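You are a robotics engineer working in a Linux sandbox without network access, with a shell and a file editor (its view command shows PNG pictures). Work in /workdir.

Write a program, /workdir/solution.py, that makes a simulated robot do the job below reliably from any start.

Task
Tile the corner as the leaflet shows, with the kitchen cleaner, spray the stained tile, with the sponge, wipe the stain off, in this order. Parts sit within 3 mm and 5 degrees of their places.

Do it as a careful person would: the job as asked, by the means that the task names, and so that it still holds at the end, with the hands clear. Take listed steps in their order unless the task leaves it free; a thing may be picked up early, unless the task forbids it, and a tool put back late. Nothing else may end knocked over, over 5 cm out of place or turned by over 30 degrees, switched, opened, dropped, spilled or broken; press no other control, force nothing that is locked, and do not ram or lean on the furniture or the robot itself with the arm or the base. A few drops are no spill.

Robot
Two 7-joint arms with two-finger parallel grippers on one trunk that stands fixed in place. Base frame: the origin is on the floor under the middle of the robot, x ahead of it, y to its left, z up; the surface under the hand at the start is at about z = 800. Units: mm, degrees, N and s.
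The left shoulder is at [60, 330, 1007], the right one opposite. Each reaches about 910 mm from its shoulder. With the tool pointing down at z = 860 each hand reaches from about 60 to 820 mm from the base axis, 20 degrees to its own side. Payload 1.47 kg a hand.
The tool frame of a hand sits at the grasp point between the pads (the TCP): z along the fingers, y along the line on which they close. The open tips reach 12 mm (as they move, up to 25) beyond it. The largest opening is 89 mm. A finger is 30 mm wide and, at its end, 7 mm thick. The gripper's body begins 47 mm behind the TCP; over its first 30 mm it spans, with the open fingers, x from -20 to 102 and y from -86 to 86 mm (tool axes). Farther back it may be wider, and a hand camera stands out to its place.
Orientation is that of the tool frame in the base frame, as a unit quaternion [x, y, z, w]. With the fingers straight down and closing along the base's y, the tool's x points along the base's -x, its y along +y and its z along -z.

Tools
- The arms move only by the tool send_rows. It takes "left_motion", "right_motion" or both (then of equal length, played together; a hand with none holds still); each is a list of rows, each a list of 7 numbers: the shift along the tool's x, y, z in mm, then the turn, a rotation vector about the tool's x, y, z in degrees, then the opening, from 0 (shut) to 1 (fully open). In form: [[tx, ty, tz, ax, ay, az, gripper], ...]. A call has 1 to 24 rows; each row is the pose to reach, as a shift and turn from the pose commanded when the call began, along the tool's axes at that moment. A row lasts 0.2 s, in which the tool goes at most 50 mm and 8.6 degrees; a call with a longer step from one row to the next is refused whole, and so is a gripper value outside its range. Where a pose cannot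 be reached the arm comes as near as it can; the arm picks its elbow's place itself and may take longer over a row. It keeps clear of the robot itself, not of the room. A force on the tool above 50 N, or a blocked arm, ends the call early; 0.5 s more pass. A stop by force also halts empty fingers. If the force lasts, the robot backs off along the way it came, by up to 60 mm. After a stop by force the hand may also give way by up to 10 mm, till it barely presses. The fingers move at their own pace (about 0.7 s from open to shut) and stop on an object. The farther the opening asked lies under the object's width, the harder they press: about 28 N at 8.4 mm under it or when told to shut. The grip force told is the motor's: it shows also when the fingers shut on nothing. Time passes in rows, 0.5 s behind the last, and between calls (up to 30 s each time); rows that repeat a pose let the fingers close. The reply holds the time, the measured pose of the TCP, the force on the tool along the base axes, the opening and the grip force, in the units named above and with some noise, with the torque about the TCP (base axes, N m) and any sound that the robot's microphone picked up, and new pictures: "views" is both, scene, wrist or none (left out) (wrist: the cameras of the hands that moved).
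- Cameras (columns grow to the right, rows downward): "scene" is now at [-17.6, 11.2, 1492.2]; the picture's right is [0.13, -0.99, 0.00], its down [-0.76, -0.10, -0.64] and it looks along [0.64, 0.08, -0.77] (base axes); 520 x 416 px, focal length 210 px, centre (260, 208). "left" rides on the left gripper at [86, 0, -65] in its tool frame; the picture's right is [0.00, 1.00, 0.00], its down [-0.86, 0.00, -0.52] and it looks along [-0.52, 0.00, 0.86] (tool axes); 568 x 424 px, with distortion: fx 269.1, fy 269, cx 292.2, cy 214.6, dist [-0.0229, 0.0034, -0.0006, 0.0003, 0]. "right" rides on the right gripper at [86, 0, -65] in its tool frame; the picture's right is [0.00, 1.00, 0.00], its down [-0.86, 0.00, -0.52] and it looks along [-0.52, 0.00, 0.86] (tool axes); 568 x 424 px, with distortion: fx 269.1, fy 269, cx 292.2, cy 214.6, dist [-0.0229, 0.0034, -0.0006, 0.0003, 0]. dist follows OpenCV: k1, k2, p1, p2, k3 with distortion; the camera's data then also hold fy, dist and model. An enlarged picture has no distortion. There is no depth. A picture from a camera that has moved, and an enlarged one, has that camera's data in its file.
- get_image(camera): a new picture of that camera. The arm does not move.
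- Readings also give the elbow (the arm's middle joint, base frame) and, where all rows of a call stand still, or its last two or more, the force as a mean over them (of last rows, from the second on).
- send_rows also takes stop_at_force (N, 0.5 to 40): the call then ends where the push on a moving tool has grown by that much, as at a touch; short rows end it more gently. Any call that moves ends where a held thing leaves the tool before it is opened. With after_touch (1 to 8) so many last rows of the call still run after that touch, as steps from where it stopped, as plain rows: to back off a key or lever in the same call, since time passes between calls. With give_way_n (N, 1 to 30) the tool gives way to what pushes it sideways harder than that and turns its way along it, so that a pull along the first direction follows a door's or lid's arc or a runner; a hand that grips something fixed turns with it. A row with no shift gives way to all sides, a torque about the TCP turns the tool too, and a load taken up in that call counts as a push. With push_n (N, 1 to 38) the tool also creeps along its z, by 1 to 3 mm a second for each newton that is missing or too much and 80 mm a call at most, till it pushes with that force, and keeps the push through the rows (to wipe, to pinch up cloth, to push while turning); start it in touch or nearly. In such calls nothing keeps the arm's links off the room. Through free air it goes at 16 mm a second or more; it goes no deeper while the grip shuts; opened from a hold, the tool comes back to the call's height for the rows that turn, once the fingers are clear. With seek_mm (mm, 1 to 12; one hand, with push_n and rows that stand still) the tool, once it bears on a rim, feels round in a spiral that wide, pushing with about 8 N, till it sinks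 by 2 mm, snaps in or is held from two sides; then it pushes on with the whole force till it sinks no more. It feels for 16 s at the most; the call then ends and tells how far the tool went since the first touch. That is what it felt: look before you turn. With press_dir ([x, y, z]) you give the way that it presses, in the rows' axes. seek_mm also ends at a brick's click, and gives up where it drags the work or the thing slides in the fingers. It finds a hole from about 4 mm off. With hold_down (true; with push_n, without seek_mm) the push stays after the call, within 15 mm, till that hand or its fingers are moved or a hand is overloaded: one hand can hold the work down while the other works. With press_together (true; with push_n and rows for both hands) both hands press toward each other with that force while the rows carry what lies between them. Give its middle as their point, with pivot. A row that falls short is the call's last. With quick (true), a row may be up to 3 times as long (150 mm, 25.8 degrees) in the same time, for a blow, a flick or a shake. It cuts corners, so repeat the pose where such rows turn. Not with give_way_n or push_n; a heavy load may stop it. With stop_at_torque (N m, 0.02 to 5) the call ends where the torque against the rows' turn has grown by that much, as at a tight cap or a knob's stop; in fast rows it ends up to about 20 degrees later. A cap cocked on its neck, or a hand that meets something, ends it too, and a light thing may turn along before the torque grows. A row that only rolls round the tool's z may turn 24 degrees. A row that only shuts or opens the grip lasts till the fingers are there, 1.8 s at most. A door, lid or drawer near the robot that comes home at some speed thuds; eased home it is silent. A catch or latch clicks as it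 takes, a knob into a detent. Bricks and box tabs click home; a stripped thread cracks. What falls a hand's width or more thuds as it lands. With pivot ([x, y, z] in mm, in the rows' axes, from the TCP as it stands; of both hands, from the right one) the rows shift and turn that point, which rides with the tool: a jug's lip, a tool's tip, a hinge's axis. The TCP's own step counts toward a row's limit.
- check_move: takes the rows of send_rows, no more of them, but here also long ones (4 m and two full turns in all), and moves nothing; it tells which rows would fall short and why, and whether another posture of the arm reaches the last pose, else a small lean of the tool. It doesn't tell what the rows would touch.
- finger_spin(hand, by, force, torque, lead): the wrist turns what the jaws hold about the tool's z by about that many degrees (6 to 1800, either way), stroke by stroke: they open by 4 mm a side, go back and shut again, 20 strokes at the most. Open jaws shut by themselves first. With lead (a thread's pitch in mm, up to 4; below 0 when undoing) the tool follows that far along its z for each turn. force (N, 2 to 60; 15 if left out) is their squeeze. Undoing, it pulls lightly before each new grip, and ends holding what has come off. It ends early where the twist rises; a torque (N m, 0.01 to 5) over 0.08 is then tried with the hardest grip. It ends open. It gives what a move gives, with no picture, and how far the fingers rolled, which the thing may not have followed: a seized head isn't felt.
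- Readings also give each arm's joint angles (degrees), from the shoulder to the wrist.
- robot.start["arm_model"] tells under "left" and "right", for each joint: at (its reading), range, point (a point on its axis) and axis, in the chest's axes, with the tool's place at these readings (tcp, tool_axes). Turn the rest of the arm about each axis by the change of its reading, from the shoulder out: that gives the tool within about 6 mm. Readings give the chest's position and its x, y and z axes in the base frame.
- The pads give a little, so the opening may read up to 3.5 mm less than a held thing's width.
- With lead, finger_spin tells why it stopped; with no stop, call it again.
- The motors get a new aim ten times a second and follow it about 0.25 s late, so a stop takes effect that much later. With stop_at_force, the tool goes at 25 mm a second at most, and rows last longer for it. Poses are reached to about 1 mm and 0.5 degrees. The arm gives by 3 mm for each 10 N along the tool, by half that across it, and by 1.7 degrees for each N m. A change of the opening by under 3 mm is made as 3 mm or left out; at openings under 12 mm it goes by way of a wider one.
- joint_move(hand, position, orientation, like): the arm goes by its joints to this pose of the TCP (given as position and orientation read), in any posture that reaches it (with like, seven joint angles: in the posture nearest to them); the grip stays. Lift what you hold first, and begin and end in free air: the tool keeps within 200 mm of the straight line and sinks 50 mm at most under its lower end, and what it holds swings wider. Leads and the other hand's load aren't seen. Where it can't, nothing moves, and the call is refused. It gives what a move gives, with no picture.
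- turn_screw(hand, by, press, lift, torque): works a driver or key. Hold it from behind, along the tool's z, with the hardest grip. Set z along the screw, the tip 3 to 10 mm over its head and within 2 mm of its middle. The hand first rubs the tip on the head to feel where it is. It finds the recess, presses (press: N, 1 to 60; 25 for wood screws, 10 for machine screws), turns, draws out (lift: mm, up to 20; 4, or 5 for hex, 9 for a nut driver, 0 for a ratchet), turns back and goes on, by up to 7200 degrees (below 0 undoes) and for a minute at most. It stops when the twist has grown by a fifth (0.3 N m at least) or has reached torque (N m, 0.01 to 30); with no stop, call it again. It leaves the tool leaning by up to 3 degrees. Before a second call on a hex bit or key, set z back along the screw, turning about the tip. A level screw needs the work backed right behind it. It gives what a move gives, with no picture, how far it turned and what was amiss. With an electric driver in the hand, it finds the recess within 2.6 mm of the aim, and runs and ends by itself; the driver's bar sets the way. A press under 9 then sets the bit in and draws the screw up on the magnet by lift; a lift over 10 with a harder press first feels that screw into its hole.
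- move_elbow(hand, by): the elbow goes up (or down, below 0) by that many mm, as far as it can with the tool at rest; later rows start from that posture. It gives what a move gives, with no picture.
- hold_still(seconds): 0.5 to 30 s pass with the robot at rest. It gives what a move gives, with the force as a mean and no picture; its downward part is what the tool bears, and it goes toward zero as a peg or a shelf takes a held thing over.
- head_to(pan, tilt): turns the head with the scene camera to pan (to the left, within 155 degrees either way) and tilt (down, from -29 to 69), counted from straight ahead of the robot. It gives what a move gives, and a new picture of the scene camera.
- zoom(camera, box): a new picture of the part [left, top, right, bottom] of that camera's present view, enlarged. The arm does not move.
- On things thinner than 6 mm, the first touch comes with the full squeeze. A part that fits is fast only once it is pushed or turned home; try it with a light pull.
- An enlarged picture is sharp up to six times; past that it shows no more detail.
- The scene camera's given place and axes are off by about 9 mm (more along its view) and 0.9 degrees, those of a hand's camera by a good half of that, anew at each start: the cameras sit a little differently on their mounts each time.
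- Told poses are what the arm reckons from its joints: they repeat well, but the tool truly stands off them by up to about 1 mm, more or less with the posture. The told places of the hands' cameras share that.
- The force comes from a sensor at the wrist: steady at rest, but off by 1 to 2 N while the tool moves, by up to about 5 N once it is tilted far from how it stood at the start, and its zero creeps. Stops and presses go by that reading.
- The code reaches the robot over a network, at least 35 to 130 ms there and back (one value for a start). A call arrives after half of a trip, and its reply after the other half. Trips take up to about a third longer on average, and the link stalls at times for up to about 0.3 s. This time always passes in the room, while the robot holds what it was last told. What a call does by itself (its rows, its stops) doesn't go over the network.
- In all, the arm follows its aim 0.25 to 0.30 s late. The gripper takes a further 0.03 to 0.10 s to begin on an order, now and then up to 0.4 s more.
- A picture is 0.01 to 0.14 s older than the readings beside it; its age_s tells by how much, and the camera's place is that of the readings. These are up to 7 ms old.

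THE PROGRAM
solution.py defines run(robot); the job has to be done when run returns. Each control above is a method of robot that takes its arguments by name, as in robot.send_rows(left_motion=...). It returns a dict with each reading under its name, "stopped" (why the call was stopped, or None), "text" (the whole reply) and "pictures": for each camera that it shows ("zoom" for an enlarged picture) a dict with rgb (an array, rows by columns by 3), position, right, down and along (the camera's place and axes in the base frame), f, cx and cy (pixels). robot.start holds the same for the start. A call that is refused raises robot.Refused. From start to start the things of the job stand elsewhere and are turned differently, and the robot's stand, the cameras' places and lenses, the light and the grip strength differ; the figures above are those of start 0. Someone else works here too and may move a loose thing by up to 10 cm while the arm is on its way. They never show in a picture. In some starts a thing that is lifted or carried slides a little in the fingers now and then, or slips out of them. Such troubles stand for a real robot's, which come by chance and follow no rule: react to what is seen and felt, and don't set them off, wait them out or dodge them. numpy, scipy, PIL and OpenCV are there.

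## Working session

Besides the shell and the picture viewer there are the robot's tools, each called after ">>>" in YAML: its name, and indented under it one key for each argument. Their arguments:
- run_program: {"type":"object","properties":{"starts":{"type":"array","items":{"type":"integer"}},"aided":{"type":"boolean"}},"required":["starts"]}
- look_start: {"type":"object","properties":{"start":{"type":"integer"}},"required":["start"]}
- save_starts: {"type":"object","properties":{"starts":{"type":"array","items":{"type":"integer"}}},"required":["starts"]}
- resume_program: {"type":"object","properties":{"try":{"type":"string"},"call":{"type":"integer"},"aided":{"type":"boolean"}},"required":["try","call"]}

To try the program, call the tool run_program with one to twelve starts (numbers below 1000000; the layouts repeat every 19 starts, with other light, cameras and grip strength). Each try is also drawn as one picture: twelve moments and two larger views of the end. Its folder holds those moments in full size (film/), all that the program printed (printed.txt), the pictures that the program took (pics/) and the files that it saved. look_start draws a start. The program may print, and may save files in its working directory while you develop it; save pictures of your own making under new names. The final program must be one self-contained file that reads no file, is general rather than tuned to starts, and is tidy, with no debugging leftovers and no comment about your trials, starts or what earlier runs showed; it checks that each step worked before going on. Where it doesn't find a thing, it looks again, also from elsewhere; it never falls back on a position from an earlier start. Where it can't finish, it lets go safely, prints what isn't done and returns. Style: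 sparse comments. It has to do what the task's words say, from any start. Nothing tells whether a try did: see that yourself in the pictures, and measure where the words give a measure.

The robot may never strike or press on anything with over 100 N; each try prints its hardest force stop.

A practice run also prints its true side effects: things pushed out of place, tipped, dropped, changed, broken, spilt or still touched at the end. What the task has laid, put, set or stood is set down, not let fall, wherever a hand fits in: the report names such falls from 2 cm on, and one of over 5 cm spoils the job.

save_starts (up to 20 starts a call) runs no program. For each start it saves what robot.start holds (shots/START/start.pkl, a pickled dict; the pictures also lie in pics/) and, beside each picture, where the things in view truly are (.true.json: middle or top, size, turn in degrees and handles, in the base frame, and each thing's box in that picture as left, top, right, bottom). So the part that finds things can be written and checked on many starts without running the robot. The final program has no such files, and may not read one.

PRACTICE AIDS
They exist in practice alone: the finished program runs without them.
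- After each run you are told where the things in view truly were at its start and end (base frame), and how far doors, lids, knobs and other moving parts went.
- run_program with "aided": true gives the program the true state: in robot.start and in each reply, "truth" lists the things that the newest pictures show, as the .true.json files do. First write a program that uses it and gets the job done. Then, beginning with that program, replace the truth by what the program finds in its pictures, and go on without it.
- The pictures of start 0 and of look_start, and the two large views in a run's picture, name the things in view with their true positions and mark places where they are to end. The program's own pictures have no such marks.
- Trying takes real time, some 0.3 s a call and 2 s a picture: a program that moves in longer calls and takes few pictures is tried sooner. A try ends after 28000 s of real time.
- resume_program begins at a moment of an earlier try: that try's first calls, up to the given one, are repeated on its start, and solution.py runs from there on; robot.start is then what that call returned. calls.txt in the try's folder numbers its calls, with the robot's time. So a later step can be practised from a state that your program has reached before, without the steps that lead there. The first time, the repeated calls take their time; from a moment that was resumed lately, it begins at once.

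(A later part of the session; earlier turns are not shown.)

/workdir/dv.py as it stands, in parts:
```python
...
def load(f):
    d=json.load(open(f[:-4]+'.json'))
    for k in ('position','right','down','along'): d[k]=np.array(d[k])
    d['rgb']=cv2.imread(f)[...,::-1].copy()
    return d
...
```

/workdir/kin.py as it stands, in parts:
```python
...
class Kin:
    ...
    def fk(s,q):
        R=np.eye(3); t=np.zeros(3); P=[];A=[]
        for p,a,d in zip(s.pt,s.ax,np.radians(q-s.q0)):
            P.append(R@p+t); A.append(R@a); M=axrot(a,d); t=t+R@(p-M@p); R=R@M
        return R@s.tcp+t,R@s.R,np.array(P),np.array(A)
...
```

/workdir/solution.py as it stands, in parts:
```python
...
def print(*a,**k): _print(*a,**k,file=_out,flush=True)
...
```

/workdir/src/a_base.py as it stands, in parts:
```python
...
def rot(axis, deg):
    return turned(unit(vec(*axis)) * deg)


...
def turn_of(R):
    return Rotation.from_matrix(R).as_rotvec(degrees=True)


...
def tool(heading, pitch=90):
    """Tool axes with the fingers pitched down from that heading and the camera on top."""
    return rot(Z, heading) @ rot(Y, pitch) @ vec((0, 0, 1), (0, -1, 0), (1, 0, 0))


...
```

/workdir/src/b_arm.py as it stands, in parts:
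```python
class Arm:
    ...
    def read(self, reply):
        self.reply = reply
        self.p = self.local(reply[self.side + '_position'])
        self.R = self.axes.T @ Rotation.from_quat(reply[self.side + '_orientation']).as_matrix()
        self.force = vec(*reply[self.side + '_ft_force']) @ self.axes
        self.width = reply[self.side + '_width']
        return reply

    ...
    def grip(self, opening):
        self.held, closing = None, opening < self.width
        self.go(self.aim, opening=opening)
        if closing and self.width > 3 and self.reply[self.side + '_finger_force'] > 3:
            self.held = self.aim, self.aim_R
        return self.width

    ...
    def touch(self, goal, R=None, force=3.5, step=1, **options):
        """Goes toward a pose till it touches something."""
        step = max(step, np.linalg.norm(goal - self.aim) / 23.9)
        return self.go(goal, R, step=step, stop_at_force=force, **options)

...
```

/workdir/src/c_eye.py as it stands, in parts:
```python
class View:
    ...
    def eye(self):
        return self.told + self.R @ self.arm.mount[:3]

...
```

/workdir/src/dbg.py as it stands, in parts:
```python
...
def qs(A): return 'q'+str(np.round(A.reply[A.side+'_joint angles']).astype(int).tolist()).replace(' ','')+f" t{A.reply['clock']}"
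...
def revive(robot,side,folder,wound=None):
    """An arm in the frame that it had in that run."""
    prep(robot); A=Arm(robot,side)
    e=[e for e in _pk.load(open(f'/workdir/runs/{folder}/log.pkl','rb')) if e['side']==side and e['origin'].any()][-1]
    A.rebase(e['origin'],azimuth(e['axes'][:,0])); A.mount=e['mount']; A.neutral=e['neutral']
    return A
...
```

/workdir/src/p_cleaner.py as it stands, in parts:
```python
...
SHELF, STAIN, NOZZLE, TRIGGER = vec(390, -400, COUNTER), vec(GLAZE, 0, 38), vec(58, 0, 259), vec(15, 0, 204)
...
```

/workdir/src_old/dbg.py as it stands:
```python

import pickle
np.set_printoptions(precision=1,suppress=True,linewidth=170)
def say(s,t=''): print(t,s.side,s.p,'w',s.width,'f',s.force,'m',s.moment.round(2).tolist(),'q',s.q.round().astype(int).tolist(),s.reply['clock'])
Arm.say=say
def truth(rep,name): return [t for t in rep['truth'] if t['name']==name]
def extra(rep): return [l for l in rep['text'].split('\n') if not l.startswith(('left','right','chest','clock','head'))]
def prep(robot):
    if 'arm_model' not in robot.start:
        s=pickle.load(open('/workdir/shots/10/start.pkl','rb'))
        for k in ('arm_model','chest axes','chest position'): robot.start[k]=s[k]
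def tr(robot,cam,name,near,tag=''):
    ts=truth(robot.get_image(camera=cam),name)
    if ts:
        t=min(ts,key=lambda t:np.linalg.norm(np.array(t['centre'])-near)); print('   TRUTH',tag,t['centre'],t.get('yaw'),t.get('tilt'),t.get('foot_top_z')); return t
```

```bash
cd /workdir; cat src/dbg.py ex_all.py mk.sh sm.sh sm2.sh; for s in 115 128 129; do echo == $s; tail -n 22 runs/059_start$s/dbg.txt | cut -c1-230; done
```

```text
import pickle as _pk, time as _tm
np.set_printoptions(precision=1,suppress=True,linewidth=190)
LOG=[]; TRUTH=[[]]
_out=open('dbg.txt','w'); _print=print
def print(*a,**k): _print(*a,**k,file=_out,flush=True)
def _look(self):
    rep=self.robot.get_image(camera=self.side); TRUTH[0]=rep.get('truth') or []
    LOG.append(dict(side=self.side,pic=rep['pictures'][self.side],p=self.p,R=self.R,width=self.width,origin=self.origin,axes=self.axes,mount=self.mount,neutral=self.neutral,truth=rep.get('truth'),tag=TAG[-1],clock=self.reply['clock']))
    return View(self,rep['pictures'][self.side])
Arm.look=_look
TAG=['']
def _fmt(r):
    if isinstance(r,(tuple,list)): return '('+' '.join(_fmt(x) for x in r)+')'
    if isinstance(r,np.ndarray): return str(r) if r.ndim==1 else 'R'
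    if isinstance(r,(float,np.floating)): return f'{r:.2f}'
    return str(r) if isinstance(r,(int,bool,str,np.bool_,type(None))) else type(r).__name__
def _trace(name,owner=None,show=None):
    f=getattr(owner,name) if owner else globals().get(name)
    if f is None: return
    def g(*a,**k):
        TAG.append(name)
        try: r=f(*a,**k)
        except Exception as e:
            A=a[0]; print(' '*len(TAG)+name,'RAISED',repr(e),*([A.p,'q',np.round(A.reply[A.side+'_joint angles']).astype(int).tolist(),A.reply['clock']] if isinstance(A,Arm) else [])); raise
        finally: TAG.pop()
        print(' '*len(TAG)+name,show(r,*a,**k) if show else _fmt(r)); return r
    setattr(owner,name,g) if owner else globals().__setitem__(name,g)
def tr(A,name,near):
    ts=[t for t in A.robot.get_image(camera=A.side).get('truth') or [] if name in t['name']]
    if ts:
        t=min(ts,key=lambda t:np.linalg.norm(A.local(t['centre'])-near)); return f"TRUE {A.local(t['centre'])-near} {t.get('yaw')} {t.get('tilt')} {t.get('foot_top_z')}"
def qs(A): return 'q'+str(np.round(A.reply[A.side+'_joint angles']).astype(int).tolist()).replace(' ','')+f" t{A.reply['clock']}"
_feel=Arm.feel
def _f(self,way,expected,*a,**k):
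    s=self.aim; TAG.append('feel')
    try: r=_feel(self,way,expected,*a,**k)
    finally: TAG.pop()
    if TAG[-1]!='probe': print(' '*len(TAG)+f' feel {bool(r)} {(self.p-s)@way-expected:.1f}',end='')
    return r
Arm.feel=_f
_trace('probe',Arm,lambda r,A,p,*a,**k:f'{_fmt(r)} for {p}')
_trace('register',None,lambda r,A,*a:f'{r} {A.side} {A.origin} {azimuth(A.axes[:,0]):.2f} {A.mount} {qs(A)}')
_trace('spot_panel'); _trace('loose_tiles'); _trace('pick_tile',None,lambda r,A,*a:f'{A.p} w {A.width} {qs(A)}')
_trace('lay_tile',None,lambda r,A,*a:qs(A)); _trace('seat_tile'); _trace('tile_floor',None,lambda r,A,c:f'{c.middle} ======')
for _n in 'spot_standing stain spot_sponge spot_cleaner seat_skirting sight_skirting'.split(): _trace(_n)
_trace('pick_skirting',None,lambda r,A,*a:f'{_fmt(r)} w {A.width} {qs(A)}'); _trace('stand_skirting',None,lambda r,A,s,*a:f'{s.foot} {qs(A)}')
_touch=Arm.touch
def _to(self,goal,*a,**k):
    r=_touch(self,goal,*a,**k)
    if TAG[-1] in ('stand_skirting','pick_tile','pick_skirting') and (r or TAG[-1]=='stand_skirting'): print(' '*len(TAG)+f' touch {bool(r)} {self.p-goal} F{self.force}')
    return r
Arm.touch=_to
def prep(robot):
    if 'arm_model' not in robot.start:
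        s=_pk.load(open('/workdir/shots/10/start.pkl','rb'))
        for k in ('arm_model','chest axes','chest position'): robot.start[k]=s[k]
VERB=[0]
_follow=Arm.follow
def _fo(self,way,*a,**k):
    r=_follow(self,way,*a,**k)
    if VERB[0]: print('      .',r,self.p,'F',self.force,'w',self.width,'M',self.reply[self.side+'_moment'])
    return r
Arm.follow=_fo
def revive(robot,side,folder,wound=None):
    """An arm in the frame that it had in that run."""
    prep(robot); A=Arm(robot,side)
    e=[e for e in _pk.load(open(f'/workdir/runs/{folder}/log.pkl','rb')) if e['side']==side and e['origin'].any()][-1]
    A.rebase(e['origin'],azimuth(e['axes'][:,0])); A.mount=e['mount']; A.neutral=e['neutral']
    return A
for _n in 'take_cleaner set_cleaner squeeze scrub wipe_stain'.split(): _trace(_n,None,lambda r,A,*a:f'{_fmt(r)} {A.p} w {A.width} {A.reply[A.side+"_finger_force"]} F {A.force} {qs(A)}')
_trace('sight_cleaner',None,lambda r,A,*a:f'{_fmt(r)} {qs(A)}'); _trace('sight_sponge')
_trace('spot_held',None,lambda r,v,f,B:r and f'{(r[0]+B@rot(Y,r[1])@TRIGGER-f-B@TRIGGER)@B} {r[1]:.1f}')
_trace('carry_cleaner',None,lambda r,A,g,s,t:f'angle {g.angle:.0f} {s.yaw:.0f}->{t[1]:.0f} ---')
_read=Arm.read; QLOG=[]
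def _rd(self,reply):
    r=_read(self,reply); QLOG.append((reply['clock'],self.side,reply[self.side+'_joint angles'],TAG[-1] if TAG else '')); return r
Arm.read=_rd
_run=run
for _n in 'tile_walls clean_tile find_work tile_floors spray_stain'.split(): _trace(_n,None,lambda r,A,*a,_n=_n:('TILED ' if _n=='tile_walls' else '')+qs(A))
def run(robot):
  try: _run(robot)
  except Exception as e:
    import traceback; print(traceback.format_exc()); _print('FAILED',repr(e))
  finally:
    _pk.dump(LOG,open('log.pkl','wb')); _pk.dump(QLOG,open('q.pkl','wb'))
#!/bin/bash
# experiment build: all parts + debug hooks + ex.py;  "final" builds the clean file
if [ "$1" = final ]; then cat src/[a-z]_*.py > solution.py; else cat src/[a-z]_*.py src/dbg.py ex.py > solution.py; fi
python3 -m py_compile solution.py && wc -l solution.py
#!/bin/bash
# compact view of a debug log
grep -v "probe [89]\.[0-9]* for\|^   *loose_tiles\|spot_\|probe -[5-7]\.\|probe 83[45]\.\|seat_tile True\|sight_skirting\|seat_skirting True" $1/dbg.txt | sed 's/  */ /g' | cut -c1-${2:-150}
#!/bin/bash
# the later steps only, and anything odd before
for r in "$@"; do echo == $r; awk '/TILED/{f=1} f||/RAISED|Traceback/' $r/dbg.txt | grep -v "spot_cl\|spot_sp" | sed 's/  */ /g;s/ None//' | cut -c1-170; done
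== 115
  seat_skirting True
 tile_walls TILED q[28,-3,14,115,-18,84,46] t761.5
    spot_cleaner ([ 412.2 -416.7  -34.7] 176.62)
    spot_cleaner ([ 413.2 -416.7  -35.7] 176.70)
   sight_cleaner ([ 413.2 -416.7  -35. ] 176.70) q[-1,6,-17,97,33,47,-52] t774.1
    take_cleaner None [ 405.2 -416.8  237. ] w 24.0 20.6 F [-0.   0.2 -8.6] q[7,25,-14,90,21,16,-18] t786.3
    set_cleaner None [ 68.5 -53.8 355.3] w 59.5 0.0 F [-1.   0.6 -0.4] q[23,18,-2,61,30,112,-105] t809.7
   carry_cleaner angle 180 177->-46 ---
    spot_cleaner ([-6.8 24.4  9.5] -45.58)
   sight_cleaner ([-6.8 24.4 10. ] -45.58) q[29,-42,-3,132,28,63,-53] t816.3
    take_cleaner None [-12.4  30.1 281.9] w 24.0 21.0 F [-0.4  0.6 -8.1] q[-56,-46,83,85,17,92,75] t829.0
    set_cleaner None [-72.4  -6.1 354.7] w 59.5 0.1 F [-0.4  0.6 -0.9] q[-1,-40,39,116,19,67,10] t841.7
   carry_cleaner angle 0 -46->25 ---
    spot_cleaner ([-7.  24.8  9. ] 25.10)
   sight_cleaner ([-7.  24.8 10. ] 25.10) q[32,-42,-5,132,27,62,-52] t844.8
   take_cleaner None [-21.5  17.  137.6] w 56.0 20.8 F [-0.5  0.3 -8.8] q[43,-14,16,151,-128,40,150] t860.1
   spot_held [ 6.  -0.  -4.4] -0.5
   spot_held [-0.9  0.   0.9] -1.2
    squeeze RAISED Trouble('the left arm could not reach its goal') [-126.    46.2  188.2] q [29, -18, -20, 150, 67, 90, -80] 890.8
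   spray_stain RAISED Trouble('the left arm could not reach its goal') [-218.2   47.4  153.6] q [58, -13, 25, 128, -20, 66, 100] 874.1
  clean_tile RAISED Trouble('the left arm could not reach its goal') [-218.2   47.4  153.6] q [58, -13, 25, 128, -20, 66, 100] 874.1
Not done: spraying and wiping the stain (the left arm could not reach its goal).
== 128
  stand_skirting [   0. -185.    5.] q[27,-4,15,116,-5,72,43] t752.7
   probe 86.73 for [   0.  -170.    90.5]
  seat_skirting True
 tile_walls TILED q[33,12,20,97,-19,92,55] t768.1
    spot_cleaner ([ 420.  -464.9  -35.6] -176.17)
    spot_cleaner ([ 420.1 -464.4  -36. ] -176.64)
   sight_cleaner ([ 420.1 -464.4  -35. ] -176.64) q[-1,8,-12,96,33,48,-52] t779.6
    take_cleaner None [ 412.1 -465.9  237.2] w 24.0 28.3 F [-1.2 -0.3 -8.7] q[5,26,-8,88,22,17,-22] t790.6
    set_cleaner None [  71.1 -137.3  357.1] w 59.6 0.0 F [ 0.1 -1.1 -0.4] q[18,22,6,55,28,112,-102] t812.4
   carry_cleaner angle 180 -177->-45 ---
    spot_cleaner ([ -8.  -57.8   8.8] -44.58)
   sight_cleaner ([ -8.  -57.8  10. ] -44.58) q[25,-39,0,130,32,63,-56] t818.2
    take_cleaner None [-14.  -51.9 281.5] w 24.0 27.7 F [-0.6 -1.  -8.8] q[-59,-49,83,81,21,94,73] t831.8
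    set_cleaner None [-70.6 -90.8 354.1] w 59.6 0.1 F [-1.  -0.6 -0.3] q[-5,-39,43,114,22,67,9] t845.2
   carry_cleaner angle 0 -45->25 ---
    spot_cleaner ([ -5.9 -59.4  10.1] 25.45)
   sight_cleaner ([ -5.9 -59.4  10. ] 25.45) q[28,-39,-1,131,31,63,-54] t849.5
   take_cleaner None [-20.1 -66.8 137.1] w 55.5 27.6 F [-1.1  0.1 -8.3] q[-21,-111,94,147,128,34,-23] t865.7
   spray_stain RAISED Trouble('the right arm could not reach its goal') [-20.5 -66.9 146.8] q [-22, -113, 92, 148, 126, 36, -22] 868.3
  clean_tile RAISED Trouble('the right arm could not reach its goal') [-20.5 -66.9 146.8] q [-22, -113, 92, 148, 126, 36, -22] 868.3
Not done: spraying and wiping the stain (the right arm could not reach its goal).
The right hand could not be cleared (the right arm could not reach its goal).
== 129
   probe 86.78 for [   0.  -170.    90.5]
  seat_skirting True
 tile_walls TILED q[31,4,16,107,-18,88,50] t767.2
    spot_cleaner ([ 387.  -463.8  -35.9] -165.29)
    spot_cleaner ([ 386.  -464.1  -35.1] -166.62)
   sight_cleaner ([ 386.  -464.1  -35. ] -166.62) q[6,2,-23,102,32,46,-52] t779.3
    take_cleaner None [ 379.1 -466.5  238.1] w 24.0 27.8 F [ 0.   0.8 -7.7] q[7,22,-18,92,51,28,-58] t791.3
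    set_cleaner None [  67.5 -104.8  354.3] w 59.6 0.1 F [ 0.2 -0.6 -0.7] q[24,18,-4,60,31,112,-105] t813.6
   carry_cleaner angle 180 -167->-46 ---
    spot_cleaner ([ -6.1 -27.3   9.2] -45.71)
   sight_cleaner ([ -6.1 -27.3  10. ] -45.71) q[30,-42,-4,132,28,62,-52] t820.0
    take_cleaner None [-11.5 -20.5 281. ] w 24.0 28.0 F [-0.5  1.  -7.5] q[-56,-45,84,85,16,91,76] t833.4
    set_cleaner None [-72.6 -56.9 354.4] w 59.6 0.2 F [0.2 0.5 0.1] q[0,-39,39,116,18,66,10] t846.3
   carry_cleaner angle 0 -46->25 ---
    spot_cleaner ([ -7.1 -26.5   9.2] 25.06)
   sight_cleaner ([ -7.1 -26.5  10. ] 25.06) q[33,-42,-6,132,26,61,-52] t849.6
   take_cleaner None [-21.7 -34.  137.5] w 55.6 27.7 F [ 0.   1.2 -7.5] q[44,-14,15,152,-128,40,150] t865.8
   spot_held [1.  0.  1.2] -1.2
    squeeze RAISED Trouble('the left arm could not reach its goal') [-132.3   18.4  185.7] q [31, -29, -26, 159, 66, 82, -77] 897.9
   spray_stain RAISED Trouble('the left arm could not reach its goal') [-224.6    6.   146.2] q [61, -13, 23, 130, -22, 61, 95] 877.3
  clean_tile RAISED Trouble('the left arm could not reach its goal') [-224.6    6.   146.2] q [61, -13, 23, 130, -22, 61, 95] 877.3
Not done: spraying and wiping the stain (the left arm could not reach its goal).
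```

```bash
cd /workdir; for s in 115 129 133; do echo == $s; grep -n "" runs/059_start$s/calls.txt | awk -F: '{print}' | tail -n 3 | cut -c1-200; done; awk '$0 ~ /(87[0-9]|88[0-9]|89[0-9])\.[0-9]/' runs/059_start115/calls.txt | cut -c1-260 | tail -n 30; ls runs/059_start115 runs/059_start115/film
```

```text
== 115
478:478 908.3 s send_rows
479:479 910.7 s send_rows
480:480 915.7 s send_rows
== 129
464:464 915.9 s send_rows
465:465 918.4 s send_rows
466:466 923.5 s send_rows
== 133
555:555 1045.2 s get_image
556:556 1046.6 s send_rows
557:557 1050.3 s send_rows
457 871.1 s send_rows
458 871.2 s get_image
459 872.7 s send_rows
460 872.8 s get_image
461 874.1 s send_rows
462 878.6 s send_rows
463 880.1 s send_rows
464 882.0 s send_rows
465 883.6 s send_rows
466 885.5 s send_rows
467 887.3 s send_rows
468 889.1 s send_rows
469 890.8 s hold_still
470 893.4 s send_rows
471 895.0 s hold_still
472 897.3 s send_rows
473 898.7 s send_rows
runs/059_start115:
calls.txt
dbg.txt
film
film.png
log.pkl
pics
printed.txt
q.pkl
solution.py

runs/059_start115/film:
00_0s.png
01_38s.png
02_75s.png
03_102s.png
04_150s.png
05_211s.png
06_299s.png
07_419s.png
08_579s.png
09_677s.png
10_798s.png
11_916s.png
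```

```bash
cd /workdir; cat kin.py; ./sm2.sh runs/059_start{119,126,132,133}
```

```text
import numpy as np,pickle
from scipy.spatial.transform import Rotation as Rot
def axrot(a,t):
    K=np.array([[0,-a[2],a[1]],[a[2],0,-a[0]],[-a[1],a[0],0]])
    return np.eye(3)+np.sin(t)*K+(1-np.cos(t))*K@K
class Kin:
    def __init__(s,start,side):
        m=start['arm_model'][side]; C=np.array(start['chest axes']).T; o=np.array(start['chest position'])
        s.q0=np.array(m['at']); s.lim=np.array(m['range']); s.pt=np.array(m['point'])@C.T+o
        s.ax=np.array(m['axis'])@C.T; s.ax/=np.linalg.norm(s.ax,axis=1)[:,None]
        s.tcp=C@m['tcp']+o; s.R=Rot.from_matrix(C@np.array(m['tool_axes']).T).as_matrix()
    def fk(s,q):
        R=np.eye(3); t=np.zeros(3); P=[];A=[]
        for p,a,d in zip(s.pt,s.ax,np.radians(q-s.q0)):
            P.append(R@p+t); A.append(R@a); M=axrot(a,d); t=t+R@(p-M@p); R=R@M
        return R@s.tcp+t,R@s.R,np.array(P),np.array(A)
    def ik(s,p,R,q,it=60):
        q=np.array(q,float)
        for _ in range(it):
            t,Q,P,A=s.fk(q)
            e=np.r_[p-t,200*Rot.from_matrix(R@Q.T).as_rotvec()]
            if np.linalg.norm(e)<.3: return q
            J=np.hstack([np.cross(A,t-P),200*A]).T
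            d=np.degrees(J.T@np.linalg.solve(J@J.T+100*np.eye(6),e))
            q=np.clip(q+d*min(1,20/abs(d).max()),s.lim[:,0]+4,s.lim[:,1]-4)
        return None
== runs/059_start119
 tile_walls TILED q[36,21,21,86,-20,96,59] t733.1
 sight_cleaner ([ 405.1 -444.6 -35. ] 161.24) q[5,5,-13,99,32,47,-52] t746.2
 take_cleaner [ 397.3 -442.9 232.5] w 24.1 27.2 F [ -1. -2. -10.8] q[20,26,-16,88,-32,26,50] t757.7
 set_cleaner [ 59.3 -144.7 354.8] w 59.7 0.0 F [-0.3 -0.7 -0.9] q[32,26,-10,49,35,115,-103] t781.0
 carry_cleaner angle 180 161->-42 ---
 sight_cleaner ([ -6.8 -60. 10. ] -40.84) q[48,-34,-11,127,22,55,-47] t786.9
 take_cleaner [-13.1 -54.8 281. ] w 24.1 27.9 F [-0.4 -1. -9.3] q[28,32,62,67,-55,111,117] t800.4
 set_cleaner [-72.5 -90.3 355.9] w 59.7 0.0 F [-0.2 -0.6 -1.2] q[-40,32,128,103,-52,84,64] t813.1
 carry_cleaner angle 0 -41->25 ---
 sight_cleaner ([ -6.9 -60.3 10. ] 25.20) q[-47,80,138,122,-60,83,13] t817.1
 take_cleaner [-20.7 -67.9 138.5] w 56.1 28.0 F [ -1. -1.6 -10.4] q[-56,6,122,142,-123,50,142] t831.8
 spot_held [-0.1 0. 2.1] -0.7
 squeeze RAISED Trouble('the left arm could not reach its goal') [-127.1 -37.3 188.7] q [24, -51, -31, 171, 61, 70, -65] 856.9
 set_cleaner [-136.1 -121.7 359.3] w 88.8 0.1 F [-0.5 -0.4 -0.9] q[-48,15,136,94,-40,102,98] t878.4
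 spray_stain RAISED Trouble('the left arm could not reach its goal') [-136.1 -121.7 359.3] q [-48, 15, 136, 94, -40, 102, 98] 878.4
 clean_tile RAISED Trouble('the left arm could not reach its goal') [-136.1 -121.7 359.3] q [-48, 15, 136, 94, -40, 102, 98] 878.4
Not done: spraying and wiping the stain (the left arm could not reach its goal).
== runs/059_start126
 stand_skirting RAISED Slipped('the right hand lost what it held') [ -65.2 -301.9 123.3] q [23, -40, -12, 152, -8, 67, -73] 530.4
 tile_walls TILED q[32,-3,10,115,-18,84,46] t740.7
 sight_cleaner ([ 379.5 -444. -35. ] 104.64) q[8,1,-28,104,32,46,-52] t752.1
 take_cleaner [ 368.9 -444.8 187.6] w 33.2 21.7 F [ 0.9 0.2 -8.3] q[9,24,-21,96,58,25,-63] t763.0
 set_cleaner [-110.3 -10.6 364.1] w 42.4 0.0 F [ 0.7 -0.3 0.4] q[27,-33,27,116,-3,70,35] t783.1
 carry_cleaner angle -95 105->113 ---
 sight_cleaner RAISED Trouble('the kitchen cleaner was not found standing') [-164. -164.2 427.3] q [68, -60, -19, 122, 5, 83, -34] 807.4
 spray_stain RAISED Trouble('the kitchen cleaner was not found standing') [-164. -164.2 427.3] q [68, -60, -19, 122, 5, 83, -34] 807.4
 clean_tile RAISED Trouble('the kitchen cleaner was not found standing') [-164. -164.2 427.3] q [68, -60, -19, 122, 5, 83, -34] 807.4
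Not done: spraying and wiping the stain (the kitchen cleaner was not found standing).
== runs/059_start132
 tile_walls TILED q[33,-1,0,114,-21,82,39] t733.4
 sight_cleaner ([ 369.9 -385.1 -35. ] 98.04) q[-3,8,-16,95,34,47,-52] t745.7
 take_cleaner [ 357.5 -387.5 192. ] w 32.4 27.8 F [ 0.6 1. -8.3] q[2,29,-10,89,38,18,-39] t758.4
 set_cleaner [-111.7 47. 355.6] w 42.9 0.1 F [0.7 1. 0.1] q[33,-25,21,112,-11,68,42] t780.2
 carry_cleaner angle -95 98->109 ---
 sight_cleaner ([-4.2 73.6 10. ] 110.72) q[65,-42,-28,130,0,53,-30] t783.6
 take_cleaner [ -1.1 65.6 281.3] w 24.0 27.9 F [ 0.1 1.6 -6.2] q[141,-14,-101,95,15,74,-75] t795.7
 set_cleaner [-71.7 42.4 354.7] w 59.7 0.0 F [0.5 1.2 0.4] q[144,54,-130,110,46,78,-12] t809.6
 carry_cleaner angle 0 111->25 ---
 sight_cleaner ([-7.7 73.6 10. ] 24.82) q[148,45,-149,124,60,84,-75] t812.6
 take_cleaner RAISED Trouble('the right arm could not reach its goal') [-50.6 53.3 130.3] q [158, 117, -83, 151, 135, 39, -25] 825.2
 spray_stain RAISED Trouble('the right arm could not reach its goal') [-50.6 53.3 130.3] q [158, 117, -83, 151, 135, 39, -25] 825.2
 clean_tile RAISED Trouble('the right arm could not reach its goal') [-50.6 53.3 130.3] q [158, 117, -83, 151, 135, 39, -25] 825.2
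Not done: spraying and wiping the stain (the right arm could not reach its goal).
The right hand could not be cleared (the right arm could not reach its goal).
== runs/059_start133
 tile_walls TILED q[34,21,24,86,-22,96,60] t765.9
 sight_cleaner ([ 379.5 -414.6 -35. ] 102.07) q[10,0,-15,104,31,46,-52] t778.4
 take_cleaner [ 366.6 -416.7 192. ] w 32.3 27.5 F [-0. -0.3 -7.5] q[12,20,-5,103,10,8,-8] t790.1
 set_cleaner [-106.6 -101.7 355. ] w 42.9 0.1 F [-0. -0.1 0.1] q[38,-22,24,110,-11,67,42] t811.0
 carry_cleaner angle -95 102->117 ---
 sight_cleaner ([ -4.6 -60.3 10. ] 117.80) q[71,-38,-27,128,5,52,-34] t815.0
 take_cleaner [ -1.2 -67.1 281.2] w 24.0 27.7 F [-0.1 -0.1 -7.5] q[95,13,-63,90,42,84,-90] t826.1
 set_cleaner [-71.2 -90.5 354.7] w 59.5 0.0 F [0. 0. 0.2] q[88,-16,-19,106,-27,69,48] t840.4
 carry_cleaner angle 0 118->25 ---
 sight_cleaner ([ -6.5 -60.6 10. ] 25.93) q[107,-57,-44,126,-33,60,-5] t843.6
 take_cleaner [-21.3 -66.6 137.4] w 56.0 27.5 F [-0.1 -0.1 -7.9] q[70,-3,-5,141,-123,46,145] t858.7
 spot_held [-2. -0. 2.] -0.8
 squeeze 4 [-125.2 53.2 203.1] w 76.5 0.1 F [ 0.3 0.7 -1.1] q[14,-50,-43,163,43,84,-65] t887.5
 set_cleaner [-131.2 -121.4 356. ] w 88.3 0.1 F [ 0.1 -0.3 0.2] q[73,-10,4,96,-29,94,89] t909.3
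 sight_cleaner ([ -6.8 -59.8 10. ] 26.13) q[103,-54,-44,127,-29,58,-9] t913.3
 take_cleaner [-12.3 -64.1 280.5] w 24.0 28.4 F [-0. -0.4 -7.6] q[86,-8,-27,110,-24,54,43] t925.6
 set_cleaner [ 36.7 -120.1 353.8] w 59.5 0.2 F [-0.3 -0.1 -0.1] q[70,22,-58,66,49,108,-99] t939.2
 carry_cleaner angle 0 26->125 ---
 sight_cleaner ([ -5.6 -60.1 10. ] 124.84) q[86,-44,-36,128,-9,52,-23] t944.8
 take_cleaner [-16.9 -66.7 235.5] w 32.3 27.6 F [-0.2 -0.4 -7.7] q[51,-14,4,132,-47,24,63] t956.7
 set_cleaner [ 271.8 -427.4 309.2] w 42.9 0.1 F [ 0.1 0.1 -0.3] q[45,6,-42,94,7,52,-5] t978.6
 carry_cleaner angle -95 125->102 ---
 sight_cleaner ([ 381.8 -414.6 -35. ] 102.23) q[62,1,-68,104,33,47,-52] t982.4
 spray_stain q[62,1,-68,104,33,47,-52] t982.4
 sight_sponge ([ 184.9 -324.8 -3. ] 3.37)
 feel True -1.0 scrub [-26. -0.1 62.4] w 42.9 4.9 F [ 0.5 -0.2 0. ] q[55,20,10,108,-36,47,88] t1020.5
 sight_sponge RAISED Trouble('the sponge was not found') [ -4.8 -358.7 181.7] q [30, -54, -11, 170, -21, 20, 14] 1045.2
 wipe_stain RAISED Trouble('the sponge was not found') [ -4.8 -358.7 181.7] q [30, -54, -11, 170, -21, 20, 14] 1045.2
 clean_tile RAISED Trouble('the sponge was not found') [ -4.8 -358.7 181.7] q [30, -54, -11, 170, -21, 20, 14] 1045.2
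Not done: spraying and wiping the stain (the sponge was not found).
```

```bash
cd /workdir; grep -l "joint_move" runs/*/solution.py | head -20; grep -h "joint_move" runs/*/calls.txt | wc -l; python3 - <<'E'
import pickle,numpy as np
np.set_printoptions(precision=2,suppress=True,linewidth=150)
s=pickle.load(open('shots/10/start.pkl','rb'))
from kin import *
K=Kin(s,'right')
t,R,P,A=K.fk(np.zeros(7)); print(P,A,t)
for st in (115,128):
    Q=pickle.load(open(f'runs/059_start{st}/q.pkl','rb'))
    t0={115:809,128:812}[st]
    for c,side,q,tag in Q:
        if side=='right' and t0<c<t0+66:
            t,R,P,A=K.fk(np.array(q)); print(st,c,np.round(q).astype(int),tag,'tcp',t.round(),'elb',P[3].round())
E
```

```text
runs/008_start10/solution.py
runs/009_start10/solution.py
runs/010_start10/solution.py
runs/011_start10/solution.py
runs/012_start10/solution.py
runs/012_start11/solution.py
runs/012_start12/solution.py
runs/013_start11/solution.py
runs/014_start11/solution.py
runs/015_start10/solution.py
runs/015_start11/solution.py
runs/016_start10/solution.py
runs/016_start12/solution.py
runs/017_start10/solution.py
7
[[  59.93 -329.91 1007.1 ]
 [  59.93 -329.91 1007.1 ]
 [  60.02 -329.93 1300.1 ]
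 [ 112.48 -329.96 1300.04]
 [  34.98 -329.95 1642.5 ]
 [  34.98 -329.95 1642.5 ]
 [ -41.   -329.91 1739.55]] [[ 0.  0.  1.]
 [ 0.  1.  0.]
 [ 0. -0.  1.]
 [ 0.  1. -0.]
 [ 0.  0.  1.]
 [ 0.  1. -0.]
 [ 0.  0.  1.]] [ -40.92 -329.89 1889.25]
115 809.7 [  23   18   -2   61   30  112 -105] set_cleaner tcp [ 469.  -38. 1190.] elb [ 190. -278. 1270.]
115 813.4 [  6 -61  37 133  26  61  10] sight_cleaner tcp [ 267.  -16. 1174.] elb [-177. -323. 1187.]
115 816.3 [ 29 -42  -3 132  28  63 -53] sight_cleaner tcp [ 351.  -92. 1175.] elb [ -75. -409. 1260.]
115 822.2 [-69 -45  90  56  18 111  79] take_cleaner tcp [ 342.   92. 1190.] elb [  34. -118. 1214.]
115 823.2 [-62 -45  86  69  16 103  77] take_cleaner tcp [ 361.   73. 1166.] elb [  12. -125. 1217.]
115 826.8 [-55 -47  83  88  17  90  76] take_cleaner tcp [ 388.   46. 1101.] elb [ -17. -129. 1213.]
115 828.0 [-55 -47  83  88  17  89  76] take_cleaner tcp [ 388.   46. 1101.] elb [ -17. -129. 1213.]
115 829.0 [-56 -46  83  85  17  92  75] take_cleaner tcp [ 388.   46. 1116.] elb [ -11. -130. 1216.]
115 832.7 [ -8 -30  49 118  17  54  11] set_cleaner tcp [ 387.   36. 1130.] elb [ -49. -274. 1278.]
115 837.5 [ -8 -30  50 123  18  49  11] set_cleaner tcp [ 387.   37. 1101.] elb [ -52. -274. 1277.]
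115 838.7 [ -8 -30  50 123  18  49  11] set_cleaner tcp [ 387.   37. 1101.] elb [ -52. -274. 1277.]
115 840.7 [ -3 -36  43 117  18  61  10] set_cleaner tcp [ 353.   21. 1165.] elb [ -78. -287. 1267.]
115 841.7 [ -1 -40  39 116  19  67  10] set_cleaner tcp [ 328.    9. 1190.] elb [ -95. -295. 1259.]
115 842.7 [  8 -60  36 133  24  60  11] sight_cleaner tcp [ 268.  -17. 1175.] elb [-174. -331. 1191.]
115 844.8 [ 32 -42  -5 132  27  62 -52] sight_cleaner tcp [ 352.  -92. 1175.] elb [ -70. -416. 1260.]
115 849.6 [-13 -53  48 109  16  87  47] take_cleaner tcp [ 265.  -20. 1189.] elb [-138. -245. 1213.]
115 853.7 [  47  -28   21  162 -115   39  145] take_cleaner tcp [314.   1. 975.] elb [ -19. -388. 1288.]
115 857.3 [  43  -11   17  152 -130   44  152] take_cleaner tcp [379.  33. 957.] elb [  44. -324. 1304.]
115 859.1 [  43  -11   17  152 -130   44  152] take_cleaner tcp [380.  33. 957.] elb [  45. -323. 1304.]
115 860.1 [  43  -14   16  151 -128   40  150] take_cleaner tcp [379.  32. 973.] elb [  34. -334. 1304.]
115 866.3 [ 58 -12  26 129 -22  65 103] spray_stain tcp [184.  62. 980.] elb [  33. -331. 1303.]
115 872.7 [ 58 -12  25 128 -21  66 102] spray_stain tcp [183.  63. 989.] elb [  32. -332. 1303.]
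115 874.1 [ 58 -13  25 128 -20  66 100] spray_stain tcp [182.  63. 989.] elb [  32. -333. 1303.]
128 812.4 [  18   22    6   55   28  112 -102] set_cleaner tcp [ 471.  -21. 1192.] elb [ 207. -275. 1260.]
128 816.0 [  3 -61  38 131  29  61   7] sight_cleaner tcp [ 269.   -4. 1175.] elb [-177. -309. 1186.]
128 818.2 [ 25 -39   0 130  32  63 -56] sight_cleaner tcp [ 354.  -77. 1176.] elb [ -70. -391. 1268.]
128 824.2 [-74 -48  90  48  22 114  79] take_cleaner tcp [ 339.  110. 1190.] elb [  51. -107. 1204.]
128 825.2 [-66 -48  86  64  21 106  76] take_cleaner tcp [ 360.   90. 1166.] elb [  21. -113. 1207.]
128 829.1 [-58 -50  83  84  21  92  74] take_cleaner tcp [ 387.   64. 1101.] elb [ -13. -115. 1199.]
128 830.8 [-58 -50  83  84  21  92  74] take_cleaner tcp [ 387.   64. 1101.] elb [ -13. -115. 1199.]
128 831.8 [-59 -49  83  81  21  94  73] take_cleaner tcp [ 386.   64. 1117.] elb [  -6. -116. 1203.]
128 835.3 [-14 -31  54 116  20  54  10] set_cleaner tcp [ 388.   52. 1130.] elb [ -49. -258. 1275.]
128 840.0 [-13 -31  56 121  21  49  10] set_cleaner tcp [ 387.   53. 1100.] elb [ -52. -259. 1273.]
128 841.3 [-13 -31  56 121  21  49  10] set_cleaner tcp [ 387.   53. 1101.] elb [ -52. -259. 1273.]
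128 843.3 [ -8 -36  47 115  21  61   9] set_cleaner tcp [ 353.   37. 1165.] elb [ -77. -272. 1265.]
128 845.2 [ -5 -39  43 114  22  67   9] set_cleaner tcp [ 330.   25. 1189.] elb [ -93. -280. 1258.]
128 846.4 [  4 -59  38 131  27  61   9] sight_cleaner tcp [ 269.   -3. 1175.] elb [-172. -316. 1193.]
128 849.5 [ 28 -39  -1 131  31  63 -54] sight_cleaner tcp [ 353.  -76. 1174.] elb [ -68. -397. 1267.]
128 854.7 [-17 -53  51 106  18  89  46] take_cleaner tcp [ 266.   -4. 1189.] elb [-132. -229. 1210.]
128 858.0 [ -5 -90  97 155 122  14 -26] take_cleaner tcp [314.  18. 976.] elb [-227. -250.  998.]
128 862.8 [ -21 -110   97  147  131   30  -25] take_cleaner tcp [379.  49. 957.] elb [-178. -185.  902.]
128 864.6 [ -21 -110   97  147  131   30  -25] take_cleaner tcp [379.  48. 957.] elb [-178. -185.  902.]
128 865.7 [ -21 -111   94  147  128   34  -23] take_cleaner tcp [380.  49. 972.] elb [-174. -182.  898.]
128 866.7 [ -22 -113   92  148  126   36  -22] spray_stain tcp [379.  49. 982.] elb [-171. -182.  892.]
128 868.3 [ -22 -113   92  148  126   36  -22] spray_stain tcp [379.  49. 982.] elb [-171. -182.  892.]
128 869.2 [ -22 -113   92  148  126   36  -22]  tcp [379.  49. 982.] elb [-171. -182.  892.]
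128 870.8 [ -22 -113   92  148  126   36  -22]  tcp [379.  49. 982.] elb [-171. -182.  892.]
```

```bash
cd /workdir; cat > ikfit.py <<'E'
import pickle,numpy as np,glob
np.set_printoptions(precision=2,suppress=True,linewidth=170)
from kin import *
s=pickle.load(open('shots/10/start.pkl','rb'))
K=Kin(s,'right')
def jac(q):
    t,Q,P,A=K.fk(q); return t,Q,np.hstack([np.cross(A,t-P),200*A]).T
def track(q,p1,R1,n=30,W=np.ones(7),null=None):
    p0,R0,_=jac(q); d=Rot.from_matrix(R0.T@R1).as_rotvec(); q=q.copy()
    for t in np.arange(1,n+1)/n:
        p,R=p0+(p1-p0)*t,R0@Rot.from_rotvec(d*t).as_matrix()
        for it in range(3):
            a,Q,J=jac(q); e=np.r_[p-a,200*Rot.from_matrix(R@Q.T).as_rotvec()]
            Jw=J/W; q+=np.degrees(Jw.T@np.linalg.solve(Jw@Jw.T+1*np.eye(6),e))/W
    return q
if __name__=='__main__':
  for st in (115,128,132):
    Q=[x for x in pickle.load(open(f'runs/059_start{st}/q.pkl','rb')) if x[1]=='right']
    for a,b in zip(Q,Q[1:]):
        qa,qb=np.array(a[2]),np.array(b[2])
        if a[0]>775 and abs(qa-qb).max()>8:
            p,R,J=jac(qb); q=track(qa,p,R)
            print(st,a[0],b[3][:12].ljust(12),qa.round(),qb.round(),(q-qb).round())
E
python3 ikfit.py
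```

```text
115 778.2 take_cleaner [  9.  12. -17.  85.   7.  54.  -6.] [  8.  12. -14. 103.  15.  16. -14.] [ 0.  0. -0. -0.  0.  0. -0.]
115 779.5 take_cleaner [  8.  12. -14. 103.  15.  16. -14.] [  6.  26. -13.  92.  22.  14. -19.] [-2. -0.  3.  0. -3. -0.  2.]
115 786.3 carry_cleane [  7.  25. -14.  90.  21.  16. -18.] [ 11.  -6. -12.  98.  43.  60. -66.] [-14.   0.  13.  -0.   2.   1.  -1.]
115 792.5 carry_cleane [ 11.  -6. -12.  98.  43.  60. -66.] [  25.   10.   -0.   82.   48.  104. -104.] [ 1.  0. -1. -0.  0.  0. -0.]
115 805.6 set_cleaner  [  25.    9.    0.   94.   47.   95. -112.] [  20.   14.   -2.   80.   46.  106. -111.] [ 0.  0. -0. -0.  0.  0. -0.]
115 807.6 set_cleaner  [  20.   14.   -2.   80.   46.  106. -111.] [  23.   18.   -2.   61.   30.  112. -105.] [ 0.  0. -0. -0.  0.  0. -0.]
115 809.7 sight_cleane [  23.   18.   -2.   61.   30.  112. -105.] [  6. -61.  37. 133.  26.  61.  10.] [-1. -0.  0. -0.  1.  0. -1.]
115 813.4 sight_cleane [  6. -61.  37. 133.  26.  61.  10.] [ 29. -42.  -3. 132.  28.  63. -53.] [-1.  0.  1. -0.  1.  0. -0.]
115 816.3 take_cleaner [ 29. -42.  -3. 132.  28.  63. -53.] [-69. -45.  90.  56.  18. 111.  79.] [ 0.  0.  1.  0. -1. -0.  0.]
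115 822.2 take_cleaner [-69. -45.  90.  56.  18. 111.  79.] [-62. -45.  86.  69.  16. 103.  77.] [ 0.  0.  0.  0. -0. -0.  0.]
115 823.2 take_cleaner [-62. -45.  86.  69.  16. 103.  77.] [-55. -47.  83.  88.  17.  90.  76.] [ 0.  0.  0.  0. -0. -0.  0.]
115 829.0 set_cleaner  [-56. -46.  83.  85.  17.  92.  75.] [ -8. -30.  49. 118.  17.  54.  11.] [-1. -0.  0. -0.  1.  0. -1.]
115 838.7 set_cleaner  [ -8. -30.  50. 123.  18.  49.  11.] [ -3. -36.  43. 117.  18.  61.  10.] [-0. -0.  0. -0.  0.  0. -0.]
115 841.7 sight_cleane [ -1. -40.  39. 116.  19.  67.  10.] [  8. -60.  36. 133.  24.  60.  11.] [ 1.  0. -0.  0. -1. -0.  0.]
115 842.7 sight_cleane [  8. -60.  36. 133.  24.  60.  11.] [ 32. -42.  -5. 132.  27.  62. -52.] [-1.  0.  0. -0.  0.  0. -0.]
115 844.8 take_cleaner [ 32. -42.  -5. 132.  27.  62. -52.] [-13. -53.  48. 109.  16.  87.  47.] [ 0.  0. -0.  0. -0. -0.  0.]
115 849.6 take_cleaner [-13. -53.  48. 109.  16.  87.  47.] [  47.  -28.   21.  162. -115.   39.  145.] [ -54.  -29.   70.    9.  147.  -66. -101.]
115 853.7 take_cleaner [  47.  -28.   21.  162. -115.   39.  145.] [  43.  -11.   17.  152. -130.   44.  152.] [-0. -0.  0. -0. -0. -0.  0.]
115 860.1 spray_stain  [  43.  -14.   16.  151. -128.   40.  150.] [ 58. -12.  26. 129. -22.  65. 103.] [ 3.  0. -3. -0. -1.  0.  1.]
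115 874.1              [ 58. -13.  25. 128. -20.  66. 100.] [ 57. -14.  25. 109. -17.  85.  92.] [ 1.  0. -1. -0. -0.  0.  0.]
115 898.7              [ 57. -14.  25. 109. -17.  85.  92.] [  40.  -30.   12.  144. -103.   22.  118.] [-4. -0.  3. -0.  0. -2.  1.]
115 901.6              [  40.  -30.   12.  144. -103.   22.  118.] [  44.  -14.   15.  151. -128.   40.  149.] [-0. -0.  0. -0. -0. -0.  0.]
115 906.9              [  44.  -12.   16.  152. -130.   43.  152.] [  46.  -23.   18.  159. -121.   40.  147.] [-0. -0.  0. -0. -0. -0.  0.]
115 908.3              [  46.  -23.   18.  159. -121.   40.  147.] [ 44. -41.  12. 150. -88.  24. 104.] [ 0.  0. -0. -0. -0.  0.  0.]
115 910.7              [ 44. -41.  12. 150. -88.  24. 104.] [ 86. -69. -29. 100. -41. 138. -48.] [-4.  2. -1.  1.  1. -3. -3.]
128 777.4 sight_cleane [ 20.   7. -11.  96. -29.  46.  49.] [ -1.   8. -12.  96.  33.  48. -52.] [ 1.  0. -1. -0.  0.  0. -0.]
128 779.6 take_cleaner [ -1.   8. -12.  96.  33.  48. -52.] [  9.  13. -14.  83.   8.  54. -10.] [ 0.  0. -0. -0.  0.  0. -0.]
128 782.5 take_cleaner [  9.  13. -14.  83.   8.  54. -10.] [  7.  13.  -9. 101.  20.  17. -22.] [ 0.  0. -0. -0.  0.  0. -0.]
128 783.9 take_cleaner [  7.  13.  -9. 101.  20.  17. -22.] [  5.  27.  -7.  90.  23.  15. -23.] [ 0.  0. -0. -0.  0.  0. -0.]
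128 790.6 carry_cleane [  5.  26.  -8.  88.  22.  17. -22.] [  6.  -3.  -5.  94.  45.  65. -69.] [-12.   0.  12.  -0.   1.   0.  -0.]
128 796.9 carry_cleane [  6.  -3.  -5.  94.  45.  65. -69.] [  19.   12.    9.   82.   46.  100. -104.] [ 1. -0. -1. -0.  0.  0. -0.]
128 809.1 set_cleaner  [  19.   12.    9.   91.   46.   94. -110.] [  15.   17.    7.   76.   45.  105. -108.] [ 0. -0. -0. -0.  0.  0. -0.]
128 811.1 set_cleaner  [  15.   17.    7.   76.   45.  105. -108.] [  18.   22.    6.   55.   28.  112. -102.] [ 0. -0. -0. -0.  0.  0. -0.]
128 812.4 sight_cleane [  18.   22.    6.   55.   28.  112. -102.] [  3. -61.  38. 131.  29.  61.   7.] [-1. -1.  0. -0.  1.  1. -1.]
128 816.0 sight_cleane [  3. -61.  38. 131.  29.  61.   7.] [ 25. -39.   0. 130.  32.  63. -56.] [-1.  0.  1. -0.  1.  0. -0.]
128 818.2 take_cleaner [ 25. -39.   0. 130.  32.  63. -56.] [-74. -48.  90.  48.  22. 114.  79.] [ 0.  1.  1.  0. -1. -0.  1.]
128 824.2 take_cleaner [-74. -48.  90.  48.  22. 114.  79.] [-66. -48.  86.  64.  21. 106.  76.] [ 0.  0.  0.  0. -0. -0.  0.]
128 825.2 take_cleaner [-66. -48.  86.  64.  21. 106.  76.] [-58. -50.  83.  84.  21.  92.  74.] [ 0.  0.  0.  0. -0. -0.  0.]
128 831.8 set_cleaner  [-59. -49.  83.  81.  21.  94.  73.] [-14. -31.  54. 116.  20.  54.  10.] [-1. -1.  0. -0.  1.  0. -1.]
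128 841.3 set_cleaner  [-13. -31.  56. 121.  21.  49.  10.] [ -8. -36.  47. 115.  21.  61.   9.] [-1. -0.  0. -0.  0.  0. -0.]
128 845.2 sight_cleane [ -5. -39.  43. 114.  22.  67.   9.] [  4. -59.  38. 131.  27.  61.   9.] [ 1.  0. -0.  0. -1. -0.  1.]
128 846.4 sight_cleane [  4. -59.  38. 131.  27.  61.   9.] [ 28. -39.  -1. 131.  31.  63. -54.] [-1.  0.  1. -0.  1.  0. -1.]
128 849.5 take_cleaner [ 28. -39.  -1. 131.  31.  63. -54.] [-17. -53.  51. 106.  18.  89.  46.] [ 1.  1.  0.  0. -1. -0.  1.]
128 854.7 take_cleaner [-17. -53.  51. 106.  18.  89.  46.] [ -5. -90.  97. 155. 122.  14. -26.] [ -4.  36.  -4.  13. -85. -41.  65.]
128 858.0 take_cleaner [ -5. -90.  97. 155. 122.  14. -26.] [ -21. -110.   97.  147.  131.   30.  -25.] [-1.  8. -0. -1.  3. -6. -8.]
132 776.5 set_cleaner  [ 14. -17.  34. 134. -42.  26.  69.] [ 24. -29.  28. 136. -29.  34.  59.] [ 0.  0. -0. -0. -0.  0.  0.]
132 778.6 set_cleaner  [ 24. -29.  28. 136. -29.  34.  59.] [ 33. -25.  21. 112. -11.  68.  42.] [ 0.  0. -0. -0. -0.  0.  0.]
132 780.2 sight_cleane [ 33. -25.  21. 112. -11.  68.  42.] [ 36. -38.  20. 130. -12.  54.  40.] [ 0.  0. -0. -0. -0.  0.  0.]
132 781.7 sight_cleane [ 36. -38.  20. 130. -12.  54.  40.] [ 65. -42. -28. 130.   0.  53. -30.] [-0.  0.  0. -0.  0.  0. -0.]
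132 783.6 take_cleaner [ 65. -42. -28. 130.   0.  53. -30.] [ 139.  -16. -103.   80.   13.   89.  -76.] [-57.  33.  27.  -3.  34.  14. -20.]
132 789.7 take_cleaner [ 139.  -15. -101.   86.   14.   83.  -75.] [ 140.  -14. -101.   97.   16.   71.  -76.] [ 0.  0. -0. -0.  0.  0. -0.]
132 795.7 set_cleaner  [ 141.  -14. -101.   95.   15.   74.  -75.] [ 135.   51. -117.  110.   51.   68.  -14.] [-1.  1. -0. -0.  1.  1. -1.]
132 805.8 set_cleaner  [ 136.   52. -115.  114.   53.   64.  -15.] [ 140.   52. -125.  110.   48.   73.  -13.] [-0.  0. -0. -0.  0.  0. -0.]
132 809.6 sight_cleane [ 144.   54. -130.  110.   46.   78.  -12.] [ 155.   73. -137.  126.   50.   73.   -8.] [ 0. -0.  0.  0. -0. -0.  0.]
132 810.8 sight_cleane [ 155.   73. -137.  126.   50.   73.   -8.] [ 148.   45. -149.  124.   60.   84.  -75.] [ 17.  -6.  -8.   1.  -9. -10.   5.]
132 812.6 take_cleaner [ 148.   45. -149.  124.   60.   84.  -75.] [ 145.   63. -132.  106.   32.   91.   30.] [-14.  13.  -7.  -2.  14.  11. -11.]
132 817.9 take_cleaner [ 145.   63. -132.  106.   32.   91.   30.] [165.  95. -85. 154. 134.  23. -39.] [-0. -1. -0. -0.  1. -1. -1.]
132 820.8 take_cleaner [165.  95. -85. 154. 134.  23. -39.] [158. 117. -83. 151. 135.  39. -25.] [ -3. -17.  -2.  -3.   5. -11. -17.]
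```

```bash
cd /workdir; grep -l joint_move runs/*/calls.txt; for f in $(grep -l joint_move runs/*/calls.txt); do d=$(dirname $f); grep -B1 -A1 joint_move $f | tr '\n' '|'; echo; grep -i -h "joint\|posture" $d/printed.txt $d/dbg.txt 2>/dev/null | cut -c1-330 | head -4; done; grep -n -B3 -A6 "joint_move" runs/017_start10/solution.py | head -50
```

```text
runs/008_start10/calls.txt
runs/016_start10/calls.txt
runs/016_start12/calls.txt
runs/017_start10/calls.txt
1 2.0 s send_rows|2 5.8 s joint_move|3 7.4 s send_rows|
24 38.0 s send_rows|25 41.4 s joint_move|26 41.5 s get_image|--|44 70.6 s send_rows|45 76.0 s joint_move|46 77.5 s send_rows|--|54 89.5 s get_image|55 92.2 s joint_move|56 93.1 s send_rows|
23 35.8 s send_rows|24 39.1 s joint_move|25 39.2 s get_image|
    s.take(s.r.joint_move(hand=s.side,position=list(map(float,p)),orientation=list(map(float,Rot.from_matrix(R).as_quat())),like=list(map(float,q)))); s.sync()
24 38.0 s send_rows|25 41.4 s joint_move|26 41.5 s get_image|--|44 70.6 s send_rows|45 76.0 s joint_move|46 76.0 s get_image|
89-        d=np.array(d,float); rep=s.go(s.ap+d,step=max(step,np.linalg.norm(d)/23.9),stop_at_force=f); return bool(rep['stopped'])
90-    def jump(s,p,R,seed):
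91-        q=s.k.ik(p,R,seed)
92:        s.take(s.r.joint_move(hand=s.side,position=list(map(float,p)),orientation=list(map(float,Rot.from_matrix(R).as_quat())),like=list(map(float,q)))); s.sync()
93-    def say(s,t=''): print(t,s.side,s.p,'w',s.w,'f',s.f,'m',s.m.round(2).tolist(),'q',s.q.round().astype(int).tolist(),s.rep['clock'])
94-def tr(robot,cam,name,near,tag=''):
95-    rep=robot.get_image(camera=cam)
96-    ts=truth(rep,name)
97-    if ts:
98-        t=min(ts,key=lambda t:np.linalg.norm(np.array(t['centre'])-near)); print('   TRUTH',tag,t['centre'],t.get('yaw'),t.get('tilt'),t.get('foot_top_z'))
```

```bash
cd /workdir; grep -n " 81[0-3]\.[0-9] s" runs/059_start132/calls.txt; cat > ex.py <<'E'
def run(robot):
    L=revive(robot,'left','059_start115'); L.opening=80
    R=revive(robot,'right','059_start115')
    B = rot(Z, np.degrees(np.arcsin((R.origin[1] - 75) / 350))) @ rot(Y, 50)
    tipped = STAIN - B @ (NOZZLE + X * 190)
    Q = B @ tool(-90, 20); q = tipped + B @ TRIGGER - Q[:, 2] * 10
    def say(t):
        R.read(L.reply)
        print(t,'dp',(L.p-L.aim)@B,'dR',turn_of(L.R@L.aim_R.T)@B,'w',L.width,L.reply['left_finger_force'],'F',L.force@B,'M',L.reply['left_moment'],'| R',R.p,R.force@B,'click' in L.reply['text'],qs(L))
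    say('start'); print(L.touch(q,Q,force=8,step=8)); say('in')
    L.short=lambda:False
    for i in range(4):
        L.grip(0); say('shut'); L.grip(76); say('open')
    robot.get_image(camera='left')
E
./mk.sh
```

```text
434:434 810.8 s send_rows
435:435 810.8 s get_image
436:436 812.6 s send_rows
437:437 812.7 s get_image
1377 solution.py
```

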